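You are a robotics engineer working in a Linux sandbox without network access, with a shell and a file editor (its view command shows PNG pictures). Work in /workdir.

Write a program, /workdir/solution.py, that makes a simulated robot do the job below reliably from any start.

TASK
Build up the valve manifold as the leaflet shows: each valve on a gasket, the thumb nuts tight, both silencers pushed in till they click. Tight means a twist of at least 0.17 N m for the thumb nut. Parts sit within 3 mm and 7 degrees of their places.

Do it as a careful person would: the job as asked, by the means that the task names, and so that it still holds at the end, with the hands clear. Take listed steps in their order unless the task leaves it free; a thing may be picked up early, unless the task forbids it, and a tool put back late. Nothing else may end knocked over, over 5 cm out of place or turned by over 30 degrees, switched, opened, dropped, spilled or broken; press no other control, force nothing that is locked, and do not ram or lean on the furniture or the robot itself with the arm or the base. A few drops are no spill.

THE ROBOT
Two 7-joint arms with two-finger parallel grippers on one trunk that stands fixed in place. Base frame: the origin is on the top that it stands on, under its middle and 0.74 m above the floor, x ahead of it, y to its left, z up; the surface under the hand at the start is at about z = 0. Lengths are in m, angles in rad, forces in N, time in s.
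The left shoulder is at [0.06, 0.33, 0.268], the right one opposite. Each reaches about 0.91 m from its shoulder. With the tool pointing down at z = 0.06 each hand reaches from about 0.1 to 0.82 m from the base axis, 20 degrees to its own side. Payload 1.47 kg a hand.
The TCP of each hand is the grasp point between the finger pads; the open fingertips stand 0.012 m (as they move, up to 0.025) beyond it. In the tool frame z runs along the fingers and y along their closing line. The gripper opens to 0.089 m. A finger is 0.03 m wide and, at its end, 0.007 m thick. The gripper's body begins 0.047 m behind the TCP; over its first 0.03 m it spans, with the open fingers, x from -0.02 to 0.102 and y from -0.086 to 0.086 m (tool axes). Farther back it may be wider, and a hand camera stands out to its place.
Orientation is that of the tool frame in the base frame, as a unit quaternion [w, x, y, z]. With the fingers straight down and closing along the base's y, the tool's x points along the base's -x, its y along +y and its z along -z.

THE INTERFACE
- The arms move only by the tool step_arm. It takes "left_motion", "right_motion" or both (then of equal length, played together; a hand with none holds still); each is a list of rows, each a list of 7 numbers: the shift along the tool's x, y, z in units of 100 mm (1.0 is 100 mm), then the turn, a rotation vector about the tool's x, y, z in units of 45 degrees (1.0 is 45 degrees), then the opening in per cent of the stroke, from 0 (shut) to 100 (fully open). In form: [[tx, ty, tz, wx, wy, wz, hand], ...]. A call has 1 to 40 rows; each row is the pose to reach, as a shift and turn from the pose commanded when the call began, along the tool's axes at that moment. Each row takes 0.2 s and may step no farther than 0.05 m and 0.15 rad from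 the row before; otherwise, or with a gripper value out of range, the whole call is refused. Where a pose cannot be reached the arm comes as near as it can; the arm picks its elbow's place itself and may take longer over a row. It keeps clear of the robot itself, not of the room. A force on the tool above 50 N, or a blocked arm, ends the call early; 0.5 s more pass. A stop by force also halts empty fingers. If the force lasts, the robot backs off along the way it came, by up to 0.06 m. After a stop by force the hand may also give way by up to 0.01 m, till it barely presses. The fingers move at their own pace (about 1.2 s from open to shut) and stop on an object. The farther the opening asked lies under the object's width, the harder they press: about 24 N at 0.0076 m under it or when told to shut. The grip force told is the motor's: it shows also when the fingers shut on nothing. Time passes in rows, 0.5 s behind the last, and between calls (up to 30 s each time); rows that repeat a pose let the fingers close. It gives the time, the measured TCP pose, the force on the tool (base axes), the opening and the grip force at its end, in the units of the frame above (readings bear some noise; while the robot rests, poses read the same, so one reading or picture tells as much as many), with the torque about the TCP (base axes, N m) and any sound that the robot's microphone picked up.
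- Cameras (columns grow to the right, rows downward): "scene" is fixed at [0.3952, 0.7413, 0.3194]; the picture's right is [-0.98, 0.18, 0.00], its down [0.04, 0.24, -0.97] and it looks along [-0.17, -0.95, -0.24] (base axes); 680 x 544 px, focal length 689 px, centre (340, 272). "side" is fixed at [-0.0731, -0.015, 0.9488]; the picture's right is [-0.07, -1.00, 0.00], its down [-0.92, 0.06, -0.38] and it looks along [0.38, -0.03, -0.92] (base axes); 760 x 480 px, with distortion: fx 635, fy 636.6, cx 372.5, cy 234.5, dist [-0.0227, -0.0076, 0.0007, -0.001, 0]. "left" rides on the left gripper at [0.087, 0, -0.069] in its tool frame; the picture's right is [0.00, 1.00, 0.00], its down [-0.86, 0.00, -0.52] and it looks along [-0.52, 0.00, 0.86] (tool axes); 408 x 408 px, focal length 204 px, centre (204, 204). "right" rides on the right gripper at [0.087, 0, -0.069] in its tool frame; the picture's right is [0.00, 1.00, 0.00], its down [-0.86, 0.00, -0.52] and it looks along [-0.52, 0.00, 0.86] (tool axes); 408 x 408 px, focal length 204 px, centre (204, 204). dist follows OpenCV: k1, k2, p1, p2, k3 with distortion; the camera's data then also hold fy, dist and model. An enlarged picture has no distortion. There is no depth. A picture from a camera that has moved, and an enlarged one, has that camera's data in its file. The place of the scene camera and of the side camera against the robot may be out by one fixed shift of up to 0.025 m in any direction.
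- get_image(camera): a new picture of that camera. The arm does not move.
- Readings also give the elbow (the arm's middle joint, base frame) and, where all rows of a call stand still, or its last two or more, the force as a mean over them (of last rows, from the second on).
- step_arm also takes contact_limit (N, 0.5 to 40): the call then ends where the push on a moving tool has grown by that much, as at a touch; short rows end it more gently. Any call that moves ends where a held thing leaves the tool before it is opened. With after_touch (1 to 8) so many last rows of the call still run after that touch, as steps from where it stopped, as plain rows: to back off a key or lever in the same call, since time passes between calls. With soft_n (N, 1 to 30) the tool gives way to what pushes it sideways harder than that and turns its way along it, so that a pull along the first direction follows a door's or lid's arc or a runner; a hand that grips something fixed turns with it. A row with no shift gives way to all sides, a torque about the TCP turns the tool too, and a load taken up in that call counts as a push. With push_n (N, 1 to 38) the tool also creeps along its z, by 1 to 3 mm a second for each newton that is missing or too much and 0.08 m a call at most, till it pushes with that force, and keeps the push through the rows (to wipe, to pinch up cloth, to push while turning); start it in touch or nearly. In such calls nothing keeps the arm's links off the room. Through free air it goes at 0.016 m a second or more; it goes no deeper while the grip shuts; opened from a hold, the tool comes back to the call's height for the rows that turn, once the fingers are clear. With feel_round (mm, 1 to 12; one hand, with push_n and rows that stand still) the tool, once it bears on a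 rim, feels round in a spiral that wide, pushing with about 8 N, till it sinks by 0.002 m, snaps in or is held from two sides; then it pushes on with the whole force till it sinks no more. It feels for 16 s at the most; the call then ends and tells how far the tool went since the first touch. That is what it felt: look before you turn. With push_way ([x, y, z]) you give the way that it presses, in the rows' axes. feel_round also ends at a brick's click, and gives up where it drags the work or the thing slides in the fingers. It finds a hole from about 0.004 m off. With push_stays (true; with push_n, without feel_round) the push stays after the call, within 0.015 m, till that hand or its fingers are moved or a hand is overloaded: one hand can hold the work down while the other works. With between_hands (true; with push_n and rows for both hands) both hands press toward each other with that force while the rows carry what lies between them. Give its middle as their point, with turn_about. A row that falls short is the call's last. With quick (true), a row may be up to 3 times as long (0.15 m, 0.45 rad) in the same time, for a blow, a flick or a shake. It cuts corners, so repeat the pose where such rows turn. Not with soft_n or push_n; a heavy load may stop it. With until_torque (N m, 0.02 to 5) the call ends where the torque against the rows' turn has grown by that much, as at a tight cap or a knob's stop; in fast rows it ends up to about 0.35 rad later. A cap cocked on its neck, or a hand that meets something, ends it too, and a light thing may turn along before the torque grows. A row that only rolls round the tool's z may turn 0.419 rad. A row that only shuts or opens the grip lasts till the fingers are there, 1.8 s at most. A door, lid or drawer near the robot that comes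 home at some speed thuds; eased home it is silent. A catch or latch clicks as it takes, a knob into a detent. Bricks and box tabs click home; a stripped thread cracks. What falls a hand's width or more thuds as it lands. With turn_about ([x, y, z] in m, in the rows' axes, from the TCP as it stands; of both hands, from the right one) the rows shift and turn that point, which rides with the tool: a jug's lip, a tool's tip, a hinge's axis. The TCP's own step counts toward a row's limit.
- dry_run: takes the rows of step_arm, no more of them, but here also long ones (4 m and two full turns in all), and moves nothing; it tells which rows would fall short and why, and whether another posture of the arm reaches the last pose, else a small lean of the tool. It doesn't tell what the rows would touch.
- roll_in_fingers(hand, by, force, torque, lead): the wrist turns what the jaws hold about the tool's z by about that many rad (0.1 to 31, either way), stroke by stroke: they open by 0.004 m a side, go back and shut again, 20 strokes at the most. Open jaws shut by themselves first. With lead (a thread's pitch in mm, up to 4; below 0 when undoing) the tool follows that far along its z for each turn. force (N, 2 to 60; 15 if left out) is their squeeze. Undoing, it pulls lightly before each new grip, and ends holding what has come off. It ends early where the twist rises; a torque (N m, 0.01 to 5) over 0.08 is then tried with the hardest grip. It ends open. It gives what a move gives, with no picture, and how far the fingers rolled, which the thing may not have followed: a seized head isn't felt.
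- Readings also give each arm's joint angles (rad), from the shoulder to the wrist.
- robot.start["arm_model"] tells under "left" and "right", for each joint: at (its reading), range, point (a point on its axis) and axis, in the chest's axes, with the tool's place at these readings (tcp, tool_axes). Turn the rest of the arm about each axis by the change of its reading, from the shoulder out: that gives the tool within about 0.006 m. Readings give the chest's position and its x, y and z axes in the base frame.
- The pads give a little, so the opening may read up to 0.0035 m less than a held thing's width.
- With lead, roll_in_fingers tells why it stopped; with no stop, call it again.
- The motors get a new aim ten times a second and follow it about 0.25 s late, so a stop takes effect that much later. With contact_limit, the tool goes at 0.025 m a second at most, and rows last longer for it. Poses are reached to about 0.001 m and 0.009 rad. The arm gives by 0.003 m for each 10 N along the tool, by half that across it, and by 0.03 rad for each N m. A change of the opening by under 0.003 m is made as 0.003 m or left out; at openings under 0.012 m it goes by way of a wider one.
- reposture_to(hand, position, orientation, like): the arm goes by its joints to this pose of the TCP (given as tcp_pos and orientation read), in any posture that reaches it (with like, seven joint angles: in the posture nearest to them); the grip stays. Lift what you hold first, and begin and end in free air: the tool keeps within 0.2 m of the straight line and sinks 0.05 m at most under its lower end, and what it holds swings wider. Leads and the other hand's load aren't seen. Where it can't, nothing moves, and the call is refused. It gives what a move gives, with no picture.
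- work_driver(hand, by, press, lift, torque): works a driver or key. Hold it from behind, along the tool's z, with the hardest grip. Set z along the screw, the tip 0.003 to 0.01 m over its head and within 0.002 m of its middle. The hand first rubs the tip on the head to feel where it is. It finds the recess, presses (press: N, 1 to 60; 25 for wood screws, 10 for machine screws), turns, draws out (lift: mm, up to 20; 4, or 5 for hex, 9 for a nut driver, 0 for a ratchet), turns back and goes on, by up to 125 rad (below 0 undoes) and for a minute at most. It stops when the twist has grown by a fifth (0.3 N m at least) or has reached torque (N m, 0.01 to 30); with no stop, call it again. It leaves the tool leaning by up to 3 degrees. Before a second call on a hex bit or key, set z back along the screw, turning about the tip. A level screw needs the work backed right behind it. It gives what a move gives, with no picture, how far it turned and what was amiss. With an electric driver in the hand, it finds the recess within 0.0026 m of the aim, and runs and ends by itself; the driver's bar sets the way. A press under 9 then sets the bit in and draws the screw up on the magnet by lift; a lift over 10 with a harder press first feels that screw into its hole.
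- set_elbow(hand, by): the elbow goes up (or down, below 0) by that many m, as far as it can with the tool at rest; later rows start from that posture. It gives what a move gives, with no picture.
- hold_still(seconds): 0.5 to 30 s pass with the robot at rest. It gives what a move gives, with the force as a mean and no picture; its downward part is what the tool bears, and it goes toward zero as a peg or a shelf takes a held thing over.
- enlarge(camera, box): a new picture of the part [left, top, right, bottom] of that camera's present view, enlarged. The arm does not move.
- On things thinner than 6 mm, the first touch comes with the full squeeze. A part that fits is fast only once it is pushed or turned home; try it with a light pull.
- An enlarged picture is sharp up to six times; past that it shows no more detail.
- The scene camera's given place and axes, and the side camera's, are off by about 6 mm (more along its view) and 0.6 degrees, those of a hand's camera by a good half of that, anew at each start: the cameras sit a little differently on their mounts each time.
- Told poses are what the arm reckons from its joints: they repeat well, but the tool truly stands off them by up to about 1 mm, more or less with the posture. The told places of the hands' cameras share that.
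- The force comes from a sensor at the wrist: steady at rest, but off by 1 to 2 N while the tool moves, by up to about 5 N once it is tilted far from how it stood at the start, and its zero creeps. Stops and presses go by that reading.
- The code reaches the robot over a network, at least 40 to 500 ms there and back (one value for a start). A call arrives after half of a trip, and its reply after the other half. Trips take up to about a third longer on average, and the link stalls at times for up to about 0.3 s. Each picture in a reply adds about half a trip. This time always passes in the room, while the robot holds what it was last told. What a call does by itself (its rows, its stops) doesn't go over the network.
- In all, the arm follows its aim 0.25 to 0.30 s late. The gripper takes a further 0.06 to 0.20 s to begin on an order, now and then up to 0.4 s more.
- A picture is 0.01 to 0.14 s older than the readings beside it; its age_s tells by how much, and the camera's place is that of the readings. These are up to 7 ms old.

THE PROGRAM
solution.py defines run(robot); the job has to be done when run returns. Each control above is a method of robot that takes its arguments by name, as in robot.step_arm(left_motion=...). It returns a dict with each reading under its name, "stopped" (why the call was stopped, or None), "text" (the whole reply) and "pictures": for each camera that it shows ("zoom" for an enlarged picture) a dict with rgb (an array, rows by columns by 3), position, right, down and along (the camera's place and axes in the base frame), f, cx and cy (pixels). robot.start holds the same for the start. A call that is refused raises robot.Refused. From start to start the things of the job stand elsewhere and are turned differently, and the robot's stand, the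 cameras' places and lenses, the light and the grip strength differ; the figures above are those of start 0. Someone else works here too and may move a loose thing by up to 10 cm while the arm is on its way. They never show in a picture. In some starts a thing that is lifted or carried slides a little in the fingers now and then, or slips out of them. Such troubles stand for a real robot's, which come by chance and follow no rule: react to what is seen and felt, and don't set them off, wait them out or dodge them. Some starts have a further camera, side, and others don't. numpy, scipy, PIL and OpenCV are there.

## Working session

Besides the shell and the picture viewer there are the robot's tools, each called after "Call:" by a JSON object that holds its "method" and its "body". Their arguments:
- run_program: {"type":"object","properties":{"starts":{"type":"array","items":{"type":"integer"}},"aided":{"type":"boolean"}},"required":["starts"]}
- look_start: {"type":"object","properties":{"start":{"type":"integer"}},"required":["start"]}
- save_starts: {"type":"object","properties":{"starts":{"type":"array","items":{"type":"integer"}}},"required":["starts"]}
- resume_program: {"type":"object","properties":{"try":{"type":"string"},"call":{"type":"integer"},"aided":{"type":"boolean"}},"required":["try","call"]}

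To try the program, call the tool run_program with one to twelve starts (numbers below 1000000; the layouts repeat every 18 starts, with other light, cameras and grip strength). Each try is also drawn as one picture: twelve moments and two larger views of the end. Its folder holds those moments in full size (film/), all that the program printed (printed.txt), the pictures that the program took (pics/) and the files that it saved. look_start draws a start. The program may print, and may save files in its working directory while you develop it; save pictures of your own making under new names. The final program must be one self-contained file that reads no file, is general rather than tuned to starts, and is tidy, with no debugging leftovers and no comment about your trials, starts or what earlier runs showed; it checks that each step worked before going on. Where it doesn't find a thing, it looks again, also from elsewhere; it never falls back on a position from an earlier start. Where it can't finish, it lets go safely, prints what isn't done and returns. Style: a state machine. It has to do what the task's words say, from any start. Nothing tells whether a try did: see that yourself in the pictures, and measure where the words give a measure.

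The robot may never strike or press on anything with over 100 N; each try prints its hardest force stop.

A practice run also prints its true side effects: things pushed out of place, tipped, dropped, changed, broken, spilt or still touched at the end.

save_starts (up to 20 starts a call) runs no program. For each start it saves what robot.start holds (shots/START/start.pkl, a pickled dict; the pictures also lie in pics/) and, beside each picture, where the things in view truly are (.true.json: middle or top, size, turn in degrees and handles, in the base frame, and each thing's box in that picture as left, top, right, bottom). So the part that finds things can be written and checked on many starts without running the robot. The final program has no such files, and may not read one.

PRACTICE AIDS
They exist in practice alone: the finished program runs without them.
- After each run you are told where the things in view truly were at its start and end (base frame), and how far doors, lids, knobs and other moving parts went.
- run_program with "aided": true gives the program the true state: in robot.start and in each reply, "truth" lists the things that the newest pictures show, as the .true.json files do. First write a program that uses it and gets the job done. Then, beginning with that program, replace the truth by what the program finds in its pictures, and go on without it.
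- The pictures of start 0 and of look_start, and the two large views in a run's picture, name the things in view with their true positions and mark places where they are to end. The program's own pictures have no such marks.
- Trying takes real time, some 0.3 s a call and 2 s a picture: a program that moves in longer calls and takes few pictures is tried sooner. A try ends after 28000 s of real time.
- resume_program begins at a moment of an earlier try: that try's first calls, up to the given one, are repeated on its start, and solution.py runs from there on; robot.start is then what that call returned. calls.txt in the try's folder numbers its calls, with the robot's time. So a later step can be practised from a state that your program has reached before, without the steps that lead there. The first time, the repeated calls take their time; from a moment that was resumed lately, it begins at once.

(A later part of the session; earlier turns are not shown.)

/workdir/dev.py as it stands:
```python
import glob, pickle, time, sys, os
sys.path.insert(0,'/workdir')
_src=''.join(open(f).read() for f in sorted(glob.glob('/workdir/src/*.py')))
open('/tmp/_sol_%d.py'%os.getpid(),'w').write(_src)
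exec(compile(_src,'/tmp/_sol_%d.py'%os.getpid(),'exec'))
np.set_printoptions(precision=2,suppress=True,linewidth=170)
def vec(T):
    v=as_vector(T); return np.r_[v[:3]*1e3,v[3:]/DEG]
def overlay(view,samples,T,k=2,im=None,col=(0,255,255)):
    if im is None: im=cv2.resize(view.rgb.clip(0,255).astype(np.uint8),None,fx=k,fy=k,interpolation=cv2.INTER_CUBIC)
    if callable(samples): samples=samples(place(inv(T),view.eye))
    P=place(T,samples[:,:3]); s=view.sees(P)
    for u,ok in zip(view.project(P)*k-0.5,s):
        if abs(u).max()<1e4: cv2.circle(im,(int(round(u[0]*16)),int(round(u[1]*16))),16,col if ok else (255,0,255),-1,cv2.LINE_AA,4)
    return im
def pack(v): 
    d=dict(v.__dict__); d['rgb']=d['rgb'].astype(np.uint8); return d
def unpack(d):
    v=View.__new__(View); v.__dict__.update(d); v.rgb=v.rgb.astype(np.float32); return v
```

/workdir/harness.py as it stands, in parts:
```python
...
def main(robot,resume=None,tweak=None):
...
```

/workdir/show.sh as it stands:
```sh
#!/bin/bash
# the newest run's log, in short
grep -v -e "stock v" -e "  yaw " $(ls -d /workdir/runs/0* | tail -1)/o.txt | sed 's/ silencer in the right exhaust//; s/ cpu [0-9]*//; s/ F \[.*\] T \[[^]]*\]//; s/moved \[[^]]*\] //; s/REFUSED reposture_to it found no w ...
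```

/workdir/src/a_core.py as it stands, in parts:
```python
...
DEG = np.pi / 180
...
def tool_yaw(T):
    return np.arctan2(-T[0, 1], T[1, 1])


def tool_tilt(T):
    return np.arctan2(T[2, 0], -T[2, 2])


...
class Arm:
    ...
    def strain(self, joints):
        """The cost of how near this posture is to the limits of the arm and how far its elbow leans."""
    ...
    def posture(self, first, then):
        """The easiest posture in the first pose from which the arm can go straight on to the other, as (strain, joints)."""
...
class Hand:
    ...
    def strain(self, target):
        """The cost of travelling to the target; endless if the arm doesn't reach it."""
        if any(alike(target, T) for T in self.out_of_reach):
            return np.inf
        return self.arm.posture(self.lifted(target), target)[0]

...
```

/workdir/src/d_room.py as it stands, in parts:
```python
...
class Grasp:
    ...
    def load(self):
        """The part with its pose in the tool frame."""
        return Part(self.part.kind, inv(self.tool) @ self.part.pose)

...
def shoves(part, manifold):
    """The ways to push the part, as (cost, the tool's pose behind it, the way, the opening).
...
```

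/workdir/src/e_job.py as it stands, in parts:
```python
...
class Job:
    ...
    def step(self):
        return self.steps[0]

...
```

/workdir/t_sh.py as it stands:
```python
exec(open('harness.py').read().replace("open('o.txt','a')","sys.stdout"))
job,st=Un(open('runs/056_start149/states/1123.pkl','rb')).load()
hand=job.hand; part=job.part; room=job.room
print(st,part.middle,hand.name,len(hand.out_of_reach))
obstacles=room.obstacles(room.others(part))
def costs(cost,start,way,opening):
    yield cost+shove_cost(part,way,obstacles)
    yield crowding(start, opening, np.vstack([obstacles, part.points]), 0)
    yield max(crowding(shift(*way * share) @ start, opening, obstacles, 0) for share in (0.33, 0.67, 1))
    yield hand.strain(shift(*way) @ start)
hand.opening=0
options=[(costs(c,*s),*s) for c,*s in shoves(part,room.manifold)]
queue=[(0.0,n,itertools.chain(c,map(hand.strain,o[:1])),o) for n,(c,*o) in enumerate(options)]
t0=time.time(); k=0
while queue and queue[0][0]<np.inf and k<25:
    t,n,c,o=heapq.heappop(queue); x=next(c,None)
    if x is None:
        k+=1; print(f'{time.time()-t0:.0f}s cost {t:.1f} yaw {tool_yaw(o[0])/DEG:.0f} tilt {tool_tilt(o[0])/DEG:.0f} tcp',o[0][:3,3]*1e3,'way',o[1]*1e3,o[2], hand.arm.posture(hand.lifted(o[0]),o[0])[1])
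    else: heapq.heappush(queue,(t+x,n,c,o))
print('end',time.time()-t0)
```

```bash
cd /workdir && cat >> t_sh.py <<'EOF'
hand.out_of_reach.clear()
for c,start,way,opening in shoves(part,room.manifold):
    h=np.arctan2(way[1],way[0])/DEG
    if c and abs(np.linalg.norm(way)-0.07)<1e-3 and -50<h<95:
        print(f'head {h:.0f} yaw {tool_yaw(start)/DEG:.0f} tilt {tool_tilt(start)/DEG:.0f}',start[:3,3]*1e3,np.array([*costs(c,start,way,opening),hand.strain(start)]),hand.arm.posture(start,start)[1])
EOF
python3 t_sh.py; python3 -c "
import pickle,glob,numpy as np
st=pickle.load(open(sorted(glob.glob('shots/*/start.pkl'))[0],'rb')); m=st['arm_model']['right']
for k,v in m.items(): print(k,np.round(v,3).tolist())"
```

```text
SHOVE [ 0.1  -0.23  0.01] right 44
7s cost 17.5 yaw -135 tilt -25 tcp [  69.06 -195.13   33.3 ] way [ 49.42 -49.57   0.13] 0 [ 0.72 -0.87  0.5   2.94  0.45  1.49  0.04]
7s cost 18.0 yaw -135 tilt -25 tcp [  69.06 -195.13   33.3 ] way [ 21.18 -21.25   0.06] 0 [ 0.72 -0.87  0.5   2.94  0.45  1.49  0.04]
7s cost 19.0 yaw -135 tilt -25 tcp [  69.06 -195.13   33.3 ] way [ 35.3  -35.41   0.09] 0 [ 0.72 -0.87  0.5   2.94  0.45  1.49  0.04]
7s cost 21.0 yaw -150 tilt -25 tcp [  80.5  -190.94   33.29] way [ 14.96 -26.     0.07] 0 [ 0.58 -0.89  0.5   2.95  0.51  1.5   0.14]
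end 7.176788806915283
head -0 yaw 90 tilt 30 [  54.29 -226.71   33.58] [12.97   inf   inf   inf   inf] [ 2.   -0.41 -0.5   3.06 -0.22  0.99 -2.95]
head -0 yaw 90 tilt 50 [  54.31 -216.91   32.12] [12.97   inf   inf   inf   inf] [ 0.54  0.19  1.    2.75 -0.14  1.18 -2.99]
head -0 yaw 90 tilt -25 [  54.3  -222.51   33.38] [12.97   inf   inf   inf   inf] None
head -0 yaw -90 tilt 30 [  54.3  -224.99   33.57] [12.97   inf   inf   inf   inf] None
head -0 yaw -90 tilt 50 [  54.28 -234.8    32.18] [12.97   inf   inf   inf   inf] None
head -0 yaw -90 tilt -25 [  54.29 -229.19   33.4 ] [12.97   inf   inf   inf   inf] [ 2.3  -0.74 -1.    3.11 -0.67  1.12  0.5 ]
head 15 yaw 105 tilt 30 [  57.65 -239.28   33.62] [12.14   inf   inf   inf   inf] [ 1.34 -0.48  0.5   3.11  0.21  1.01  2.88]
head 15 yaw 105 tilt 50 [  55.13 -229.81   32.16] [12.14   inf   inf   inf   inf] [ 2.79  0.12 -1.    2.8   0.04  1.15  3.02]
head 15 yaw 105 tilt -25 [  56.57 -235.23   33.42] [12.14   inf   inf   inf   inf] None
head 15 yaw -75 tilt 30 [  57.21 -237.63   33.61] [12.14   inf   inf   inf   inf] None
head 15 yaw -75 tilt 50 [  59.74 -247.1    32.21] [12.14   inf   inf   inf   inf] None
head 15 yaw -75 tilt -25 [  58.29 -241.68   33.44] [12.14   inf   inf   inf   inf] None
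head 30 yaw 120 tilt 30 [  65.7  -249.22   33.64] [7.2 inf inf inf inf] [ 2.53 -0.75 -1.    3.12 -0.76  1.25 -2.85]
head 30 yaw 120 tilt 50 [  60.81 -240.73   32.19] [7.2   inf  inf 1.74  inf] None
head 30 yaw 120 tilt -25 [  63.61 -245.59   33.45] [7.2 inf inf inf inf] None
head 30 yaw -60 tilt 30 [  64.85 -247.74   33.64] [7.2 inf inf inf inf] None
head 30 yaw -60 tilt 50 [  69.73 -256.24   32.24] [7.2 inf inf inf inf] None
head 30 yaw -60 tilt -25 [  66.94 -251.37   33.47] [7.2 inf inf inf inf] None
head 45 yaw 135 tilt 30 [  76.71 -254.81   33.66] [7.33  inf  inf  inf  inf] None
head 45 yaw 135 tilt 50 [  69.79 -247.87   32.21] [7.33  inf  inf 1.44  inf] [ 0.68 -0.26  1.5   2.94  0.04  1.08  2.81]
head 45 yaw 135 tilt -25 [  73.75 -251.84   33.46] [7.33  inf  inf  inf  inf] None
head 45 yaw -45 tilt 30 [  75.5  -253.6    33.65] [7.33  inf  inf  inf  inf] None
head 45 yaw -45 tilt 50 [  82.43 -260.55   32.24] [7.33  inf  inf 1.79  inf] None
head 45 yaw -45 tilt -25 [  78.47 -256.57   33.48] [7.33  inf  inf  inf  inf] None
head 60 yaw 150 tilt 30 [  88.42 -255.36   33.65] [9.74  inf  inf  inf  inf] None
head 60 yaw 150 tilt 50 [  79.93 -250.44   32.22] [9.74  inf  inf 1.22  inf] [ 1.28 -0.17  1.    3.01 -0.19  1.05  2.9 ]
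head 60 yaw 150 tilt -25 [  84.79 -253.25   33.47] [9.74  inf  inf  inf  inf] None
head 60 yaw -30 tilt 30 [  86.93 -254.5    33.65] [9.74  inf  inf  inf  inf] None
head 60 yaw -30 tilt 50 [  95.42 -259.42   32.24] [9.74  inf  inf 1.2  2.84] [ 0.39 -0.2  -0.5   3.1   0.3   1.04 -2.94]
head 60 yaw -30 tilt -25 [  90.56 -256.6    33.47] [9.74  inf  inf  inf  inf] None
head 75 yaw 165 tilt 30 [  97.75 -254.16   33.65] [12.55   inf   inf   inf   inf] None
head 75 yaw 165 tilt 50 [  88.29 -251.61   32.22] [12.55   inf   inf  1.15  2.85] [ 1.93 -0.2   0.5   3.1  -0.32  1.04  2.93]
head 75 yaw 165 tilt -25 [  93.7  -253.07   33.46] [12.55   inf   inf   inf   inf] None
head 75 yaw -15 tilt 30 [  96.1  -253.72   33.65] [12.55   inf   inf  2.26   inf] None
head 75 yaw -15 tilt 50 [ 105.56 -256.27   32.23] [12.55   inf   inf  1.17  2.46] [ 1.1  -0.15 -1.    3.    0.22  1.05 -2.91]
head 75 yaw -15 tilt -25 [ 100.15 -254.81   33.47] [12.55   inf   inf   inf   inf] None
head 90 yaw 180 tilt 30 [ 105.28 -257.46   33.66] [15.57   inf   inf   inf   inf] None
head 90 yaw 180 tilt 50 [  95.48 -257.45   32.23] [15.57   inf   inf  1.94   inf] None
head 90 yaw 180 tilt -25 [ 101.09 -257.46   33.47] [15.57   inf   inf  2.39   inf] None
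head 90 yaw -0 tilt 30 [ 103.57 -257.46   33.66] [15.57   inf   inf  2.2    inf] None
head 90 yaw -0 tilt 50 [ 113.38 -257.48   32.23] [15.57   inf   inf  1.34   inf] [ 1.73 -0.21 -1.5   2.92  0.05  1.07 -2.85]
head 90 yaw -0 tilt -25 [ 107.77 -257.47   33.47] [15.57   inf   inf   inf   inf] None
head -45 yaw 45 tilt 30 [  70.82 -193.37   33.48] [11.97   inf   inf   inf   inf] [ 1.2  -0.29  0.    3.    0.26  0.93 -2.93]
head -45 yaw 45 tilt 50 [  77.76 -186.46   32.03] [11.97  0.    0.     inf   inf] [ 0.04  0.25  1.    2.71  0.05  1.14 -2.85]
head -45 yaw 45 tilt -25 [  73.79 -190.41   33.29] [11.97   inf   inf   inf   inf] None
head -45 yaw -135 tilt 30 [  72.03 -192.16   33.47] [11.97   inf   inf   inf   inf] None
head -45 yaw -135 tilt 50 [  65.09 -199.09   32.07] [11.97   inf   inf   inf   inf] None
head -45 yaw -135 tilt -25 [  69.06 -195.13   33.3 ] [11.97  0.    0.    2.44  3.06] [ 1.24 -0.41  0.    3.08  0.24  0.89  0.27]
head -30 yaw 60 tilt 30 [  61.2  -201.84   33.51] [6.33  inf  inf 2.48  inf] [ 1.77 -0.33 -0.5   3.01 -0.02  0.93 -2.84]
head -30 yaw 60 tilt 50 [  66.12 -193.36   32.05] [6.33 1.28 0.    inf  inf] [ 0.2   0.26  1.    2.7  -0.03  1.16 -2.87]
head -30 yaw 60 tilt -25 [  63.3  -198.21   33.31] [6.33  inf  inf  inf  inf] None
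head -30 yaw -120 tilt 30 [  62.06 -200.36   33.5 ] [6.33  inf  inf  inf  inf] None
head -30 yaw -120 tilt 50 [  57.14 -208.85   32.1 ] [6.33  inf  inf  inf  inf] None
head -30 yaw -120 tilt -25 [  59.96 -203.99   33.33] [6.33 1.35 0.   2.59  inf] [ 1.37 -0.42  0.    3.08  0.17  0.9   0.19]
head -15 yaw 75 tilt 30 [  55.78 -213.68   33.54] [9.69  inf  inf 2.6   inf] [ 1.89 -0.36 -0.5   3.03 -0.11  0.96 -2.9 ]
head -15 yaw 75 tilt 50 [  58.33 -204.22   32.09] [9.69  inf  inf  inf  inf] [ 0.37  0.24  1.    2.72 -0.1   1.18 -2.92]
head -15 yaw 75 tilt -25 [  56.87 -209.63   33.35] [9.69  inf  inf  inf  inf] None
head -15 yaw -105 tilt 30 [  56.22 -212.03   33.54] [9.69  inf  inf  inf  inf] None
head -15 yaw -105 tilt 50 [  53.67 -221.5    32.14] [9.69  inf  inf  inf  inf] None
head -15 yaw -105 tilt -25 [  55.13 -216.08   33.36] [9.69  inf  inf 3.3   inf] [ 1.49 -0.46  0.    3.11  0.09  0.93  0.11]
at [1.288, -0.771, -0.684, 2.094, -0.461, 1.68, -2.436]
range [[-3.054, 3.054], [-2.025, 2.059], [-3.054, 3.054], [-0.052, 3.159], [-3.054, 3.054], [-1.658, 3.107], [-3.054, 3.054]]
point [[0.06, -0.33, 0.0], [0.06, -0.33, 0.0], [0.003, -0.526, 0.21], [0.043, -0.507, 0.238], [0.319, -0.318, 0.345], [0.319, -0.318, 0.345], [0.377, -0.269, 0.248]]
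axis [[0.0, 0.0, 1.0], [-0.96, 0.279, 0.0], [-0.195, -0.669, 0.717], [-0.618, 0.651, 0.44], [0.757, 0.644, 0.11], [-0.648, 0.762, -0.002], [0.002, -0.0, -1.0]]Traceback (most recent call last):
  File "<string>", line 4, in <module>
    for k,v in m.items(): print(k,np.round(v,3).tolist())
                                  ~~~~~~~~^^^^^
    return _wrapfunc(a, 'round', decimals=decimals, out=out)
    return _wrapit(obj, method, *args, **kwds)
    result = getattr(arr, method)(*args, **kwds)
numpy._core._exceptions._UFuncOutputCastingError: Cannot cast ufunc 'multiply' output from dtype('float64') to dtype('bool') with casting rule 'same_kind'
```

```bash
cd /workdir && cp stub_last_experiment.py solution.py && cat solution.py
```

```text
exec(open('/workdir/exp_drop.py').read())
def run(robot): main(robot,resume=('047_start149',899),tweak=make_tweak([(0.12,-0.13,-95,0.06,0.08),(0.19,-0.29,-170,0.03,0.08),(0.16,-0.08,170,0.05,0.08)],most=4))
```

Call:
{"method": "resume_program", "body": {"try": "047_start149", "call": 899}}

```text
start 149: the program ran to its end; ended at 2219 s after 333 calls; force stops 0; side effects: none; picture: runs/057_start149/film.png
truly, at the start (base frame, m): valve gasket middle [0.258, 0.322, 0.019], turned -91.0 degrees; solenoid valve middle [0.355, 0.212, 0.019], turned -91.0 degrees; valve gasket middle [0.257, 0.268, 0.019], turned -91.0 degrees; solenoid valve middle [0.357, 0.32, 0.019], turned -91.0 degrees; valve gasket middle [0.256, 0.214, 0.019], turned -91.0 degrees; solenoid valve middle [0.356, 0.266, 0.019], turned -91.0 degrees; thumb nut middle [0.255, -0.2, 0.013], turned 93.0 degrees; thumb nut middle [0.258, -0.254, 0.013], turned 93.0 degrees; thumb nut middle [0.335, -0.301, 0.013], turned -5.0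 degrees; silencer middle [0.294, -0.284, 0.013], turned 120.0 degrees; silencer middle [0.316, -0.195, 0.013], turned 51.0 degrees; leaflet middle [0.545, 0.026, 0.133], turned -92.0 degrees; grey valve tray middle [0.312, 0.267, 0.009], turned -91.0 degrees; valve manifold middle [0.303, 0.01, 0.038], turned -90.0 degrees; yellow parts tray middle [0.293, -0.252, 0.011], turned -87.0 degrees
truly, at the end (base frame, m): valve gasket middle [0.303, -0.039, 0.034], turned -90.0 degrees; solenoid valve middle [0.313, 0.06, 0.05], turned -90.0 degrees; solenoid valve middle [0.314, 0.01, 0.05], turned -90.0 degrees; valve gasket middle [0.303, 0.06, 0.034], turned -90.0 degrees; solenoid valve middle [0.314, -0.041, 0.05], turned -90.0 degrees; thumb nut middle [0.303, 0.06, 0.072], turned 93.0 degrees; thumb nut middle [0.303, 0.01, 0.072], turned 109.0 degrees; thumb nut middle [0.303, -0.04, 0.072], turned -79.0 degrees; silencer middle [0.303, 0.114, 0.044], turned -178.0 degrees; silencer middle [0.303, -0.094, 0.044], turned 42.0 degrees; blue t-shirt middle [0.302, -0.519, 0.04], its own corners (two of the hem, then the upper outer ends) [[0.346, -0.578, 0.006], [0.298, -0.542, 0.005], [0.309, -0.42, 0.005], [0.385, -0.558, 0.005]], the middle of its top edge [0.295, -0.494, 0.061], 17% lying open; orange t-shirt middle [0.302, 0.541, 0.04], its own corners (two of the hem, then the upper outer ends) [[0.346, 0.482, 0.006], [0.298, 0.518, 0.005], [0.309, 0.64, 0.005], [0.385, 0.502, 0.005]], the middle of its top edge [0.295, 0.566, 0.061], 17% lying open; shirt basket middle [0.3, -0.515, 0.025], turned -90.0 degrees; shirt basket middle [0.3, 0.545, 0.025], turned -90.0 degrees; grey valve tray middle [0.312, 0.267, 0.009], turned -91.0 degrees; yellow parts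 tray middle [0.293, -0.252, 0.011], turned -87.0 degrees
The manifold is built.
```

```bash
cd /workdir && cp final_b.py solution.py; ./show.sh 170 | grep -v "^   #" | head -120
```

```text
CARRY #899 0s
== TEST (0.12, -0.13, -95, 0.06, 0.08) t=1
   fit follow_load v0 share 0.99 at [ 293.84 -310.23   43.09] up [ 1.    0.   -0.04]
   2 x REFUSED
   LEFT AT [ 120.27 -129.62    9.1 ] axis [ 1.   -0.09 -0.  ] by right
CHECK #917 1580s
   fit check v2 share 0.00 at [302.62 -94.13  30.13] up [ 0. -0.  1.]
FIND #923 1585s
   fit study v5 share 0.58 at [331.37 -52.83  41.99] up [-0.37 -0.    0.93]
   study -> False
   fit study v7 share 0.66 at [265.21 -11.14  53.9 ] up [-0.3  -0.02 -0.95]
   study -> False
   fit study v9 share 0.65 at [331.67  -2.26  40.65] up [-0.34  0.02  0.94]
   study -> False
    x REFUSED
     dry: l short: row 1 (row 1: the arm would meet the robot's body; short by 0.067 m and 0.0 rad; no clear posture reaches the last pose f
     dry: l short: row 1 (row 1: the arm would meet the robot's body; short by 0.061 m and 0.0 rad; no clear posture reaches the last pose f
   fit study v14 share 0.93 at [  75.54 -209.01    9.19] up [-1.   -0.   -0.02]
   study -> True
PICK #1002 1758s
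   grasp [ 100.4  -214.65    8.69] (0, 0, 25.5) depth 3.5 yaw -103 roll -1 tilt -30 gap 0.005 width 0.0512 25.6 held [ 11.3  -25.5   20.75 -52.38  90.73  90.73]
SET_ASIDE #1015 1794s
FIND #1022 1807s
   fit study v16 share 0.95 at [ 240.72 -245.63   14.53] up [-1.    0.   -0.03]
   study -> True
PICK #1032 1820s
   grasp [ 272.51 -218.21   13.24] (0, 0, 42) depth 6.5 yaw 41 roll 0 tilt 55 gap 0.0035 width 0.0157 25.8 held [ 14.77   0.    52.95 170.82   0.   -56.76]
CARRY #1041 1838s
== TEST (0.19, -0.29, -170, 0.03, 0.08) t=245
   fit follow_load v17 share 0.97 at [ 239.44 -246.19   44.42] up [ 1.    0.   -0.03]
   SKIPPED
CARRY #1042 1838s
== TEST (0.16, -0.08, 170, 0.05, 0.08) t=245
   fit follow_load v18 share 0.96 at [ 239.02 -246.6    43.25] up [ 1.    0.   -0.05]
   LEFT AT [159.46 -80.03   8.74] axis [ 0.17  0.98 -0.  ] by right
CHECK #1054 1854s
   fit check v20 share 0.00 at [302.72 -94.11  19.68] up [-0. -0.  1.]
FIND #1062 1867s
   fit study v23 share 0.61 at [334.24 -52.7   36.08] up [-0.42 -0.02  0.91]
   study -> False
   fit study v25 share 0.55 at [333.69  28.51  51.2 ] up [-0.72  0.01  0.69]
   study -> False
   fit study v27 share 0.55 at [269.37  -6.74  48.32] up [-0.38  0.02 -0.92]
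   study -> False
   fit study v31 share 0.50 at [324.14  20.42  53.39] up [-0.39 -0.05  0.92]
   study -> False
   fit inspect v34 share 0.28 at [ 433.48 -405.16   11.29] up [-1.  0. -0.]
   fit study v36 share 0.39 at [ 405.1  -385.53   17.89] up [-0.38  0.    0.92]
   study -> False
   fit inspect v39 share 0.89 at [  85.38 -109.97    9.45] up [-1.   -0.   -0.01]
PICK #1159 2092s
   grasp [ 83.91 -84.52   9.28] (0, 0, 25.5) depth 6.0 yaw 3 roll 0 tilt 55 gap 0.0035 width 0.0509 25.4 held [-11.34 -25.5   17.48 -86.94  27.41  27.41]
SET_ASIDE #1170 2117s
FIND #1177 2130s
   fit study v41 share 0.98 at [ 270.13 -299.73   13.84] up [-1.   -0.   -0.01]
   study -> True
PICK #1187 2144s
   grasp [ 277.36 -262.42   13.43] (0, 0, 38) depth 6.5 yaw 79 roll 0 tilt 55 gap 0.0025 width 0.0157 25.9 held [ 10.93  -0.    50.4  171.37   0.   -55.07]
CARRY #1196 2168s
   fit follow_load v42 share 1.00 at [ 269.96 -300.5    43.2 ] up [ 1.   -0.   -0.04]
LOWER #1201 2176s
   fit follow_load v43 share 1.00 at [301.62 -93.05  41.97] up [ 0.   -0.01  1.  ]
CHECK #1206 2183s
   fit follow_manifold v44 share 0.53 at [302.44   9.11  33.65] up [ 0. -0.  1.]
   fit check v45 share 0.95 at [302.58 -94.12  20.83] up [ 0.01 -0.01  1.  ]
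PRESS_HOME #1212 2190s
CHECK #1218 2205s
   fit check v47 share 0.92 at [302.53 -94.07  19.26] up [ 0.01 -0.    1.  ]
NEXT_STEP #1224 2211s 
FINISH #1224 2211s 
PRINT The manifold is built.
END 2218.6 579.0461649894714
```

```bash
cd /workdir && cat > solution.py <<'EOF'
exec(open('/workdir/harness.py').read())
def tweak(job,w):
    dev.MOST_TRIES=7; job.setbacks=0; job.step.tries=1; job.hand.out_of_reach.clear()
def run(robot): main(robot,resume=('056_start149',1123),tweak=tweak)
EOF
```

```text
(no output)
```

Call:
{"method": "resume_program", "body": {"try": "056_start149", "call": 1123}}

```text
start 149: the program ran to its end; ended at 2379 s after 208 calls; force stops 0; side effects: none; picture: runs/058_start149/film.png
truly, at the start (base frame, m): valve gasket middle [0.258, 0.322, 0.019], turned -91.0 degrees; solenoid valve middle [0.355, 0.212, 0.019], turned -91.0 degrees; valve gasket middle [0.257, 0.268, 0.019], turned -91.0 degrees; solenoid valve middle [0.357, 0.32, 0.019], turned -91.0 degrees; valve gasket middle [0.256, 0.214, 0.019], turned -91.0 degrees; solenoid valve middle [0.356, 0.266, 0.019], turned -91.0 degrees; thumb nut middle [0.255, -0.2, 0.013], turned 93.0 degrees; thumb nut middle [0.258, -0.254, 0.013], turned 93.0 degrees; thumb nut middle [0.335, -0.301, 0.013], turned -5.0 degrees; silencer middle [0.294, -0.284, 0.013], turned 120.0 degrees; silencer middle [0.316, -0.195, 0.013], turned 51.0 degrees; leaflet middle [0.545, 0.026, 0.133], turned -92.0 degrees; grey valve tray middle [0.312, 0.267, 0.009], turned -91.0 degrees; valve manifold middle [0.303, 0.01, 0.038], turned -90.0 degrees; yellow parts tray middle [0.293, -0.252, 0.011], turned -87.0 degrees
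truly, at the end (base frame, m): valve gasket middle [0.303, -0.039, 0.034], turned -90.0 degrees; solenoid valve middle [0.313, 0.06, 0.05], turned -90.0 degrees; solenoid valve middle [0.314, 0.01, 0.05], turned -90.0 degrees; valve gasket middle [0.303, 0.06, 0.034], turned -90.0 degrees; solenoid valve middle [0.314, -0.041, 0.05], turned -90.0 degrees; thumb nut middle [0.303, 0.06, 0.072], turned 93.0 degrees; thumb nut middle [0.303, 0.01, 0.072], turned 109.0 degrees; thumb nut middle [0.303, -0.04, 0.072], turned -79.0 degrees; silencer middle [0.303, 0.114, 0.044], turned -178.0 degrees; silencer middle [0.097, -0.25, 0.008], turned -105.0 degrees; blue t-shirt middle [0.302, -0.519, 0.04], its own corners (two of the hem, then the upper outer ends) [[0.346, -0.578, 0.006], [0.298, -0.542, 0.005], [0.309, -0.42, 0.005], [0.385, -0.558, 0.005]], the middle of its top edge [0.295, -0.494, 0.061], 17% lying open; orange t-shirt middle [0.302, 0.541, 0.04], its own corners (two of the hem, then the upper outer ends) [[0.346, 0.482, 0.006], [0.298, 0.518, 0.005], [0.309, 0.64, 0.005], [0.385, 0.502, 0.005]], the middle of its top edge [0.295, 0.566, 0.061], 17% lying open; shirt basket middle [0.3, -0.515, 0.025], turned -90.0 degrees; shirt basket middle [0.3, 0.545, 0.025], turned -90.0 degrees; grey valve tray middle [0.312, 0.267, 0.009], turned -91.0 degrees; yellow parts tray middle [0.293, -0.252, 0.011], turned -87.0 degrees
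SHOVE: the right arm reaches none of the poses that would do
SHOVE: the right arm reaches none of the poses that would do
SHOVE: the right arm reaches none of the poses that would do
SHOVE: the right arm reaches none of the poses that would do
SHOVE: the right arm reaches none of the poses that would do
SHOVE: the right arm reaches none of the poses that would do
Not done: silencer in the right exhaust
```

```bash
cd /workdir && cp solution.py stub_shove.py; cp final_b.py solution.py; ./show.sh 170 | head -120
```

```text
SHOVE #1123 0s
   #1129 2014s {'contact_limit': 5} 33 | None | [  69.2 -194.8   32.6] w 0.0 19.4 q7 0.0
   #1130 2018s {'contact_limit': 8} 18 | row 17: TOUCH | [ 111.7 -235.2   34.9] w 0.0 20.0 q7 -0.119
   #1131 2020s {'contact_limit': 8} 2 | None | [ 109.1 -233.2   34.2] w 0.0 18.9 q7 -0.112
FIND #1132 2021s
   fit study v2 share 0.85 at [  71.82 -243.38    8.88] up [-1.   -0.   -0.01]
   study -> True
PICK #1153 2063s
SHOVE #1153 2063s
PRINT SHOVE: the right arm reaches none of the poses that would do
RECOVER #1153 2063s
CHECK #1156 2077s
   fit check v4 share 0.00 at [302.73 -94.11  20.07] up [-0.  0.  1.]
FIND #1162 2083s
     dry: l short: row 1 (row 1: the arm would meet the robot's body; short by 0.02 m and 0.0 rad; no clear posture reaches the last pose fr
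   fit study v6 share 0.94 at [  71.82 -243.44    9.15] up [-1.   -0.   -0.02]
   study -> True
PICK #1183 2116s
SHOVE #1183 2116s
PRINT SHOVE: the right arm reaches none of the poses that would do
RECOVER #1183 2116s
CHECK #1190 2135s
   fit check v8 share 0.00 at [302.71 -94.1   19.41] up [0. 0. 1.]
FIND #1196 2141s
     dry: l short: row 1 (row 1: the arm would meet the robot's body; short by 0.02 m and 0.0 rad; no clear posture reaches the last pose fr
   fit study v10 share 0.95 at [  71.72 -243.57    8.92] up [-1.   -0.   -0.02]
   study -> True
PICK #1217 2174s
SHOVE #1217 2174s
PRINT SHOVE: the right arm reaches none of the poses that would do
RECOVER #1217 2174s
CHECK #1224 2194s
   fit check v12 share 0.00 at [302.71 -94.11  20.21] up [-0.  0.  1.]
FIND #1230 2200s
   fit study v14 share 0.91 at [  71.84 -243.33    9.26] up [-1.   -0.   -0.02]
   study -> True
PICK #1248 2231s
SHOVE #1248 2231s
PRINT SHOVE: the right arm reaches none of the poses that would do
RECOVER #1248 2231s
CHECK #1255 2250s
   fit check v16 share 0.16 at [302.59 -94.15  30.27] up [ 0. -0.  1.]
FIND #1261 2256s
     dry: l short: row 1 (row 1: the arm would meet the robot's body; short by 0.02 m and 0.0 rad; no clear posture reaches the last pose fr
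   fit study v18 share 0.93 at [  71.61 -243.51    9.14] up [-1.   -0.   -0.02]
   study -> True
PICK #1282 2290s
SHOVE #1282 2290s
PRINT SHOVE: the right arm reaches none of the poses that would do
RECOVER #1282 2290s
CHECK #1289 2309s
   fit check v20 share 0.00 at [302.69 -94.12  19.87] up [0. 0. 1.]
FIND #1295 2315s
   fit study v22 share 0.84 at [  71.94 -243.37    9.48] up [-1.   -0.   -0.02]
   study -> True
PICK #1313 2346s
SHOVE #1313 2346s
PRINT SHOVE: the right arm reaches none of the poses that would do
RECOVER #1313 2346s
CHECK #1320 2365s
   fit check v24 share 0.00 at [302.73 -94.1   19.82] up [-0. -0.  1.]
FIND #1326 2371s
FINISH #1326 2371s
PRINT Not done:
END 2378.6 286.03091287612915
```

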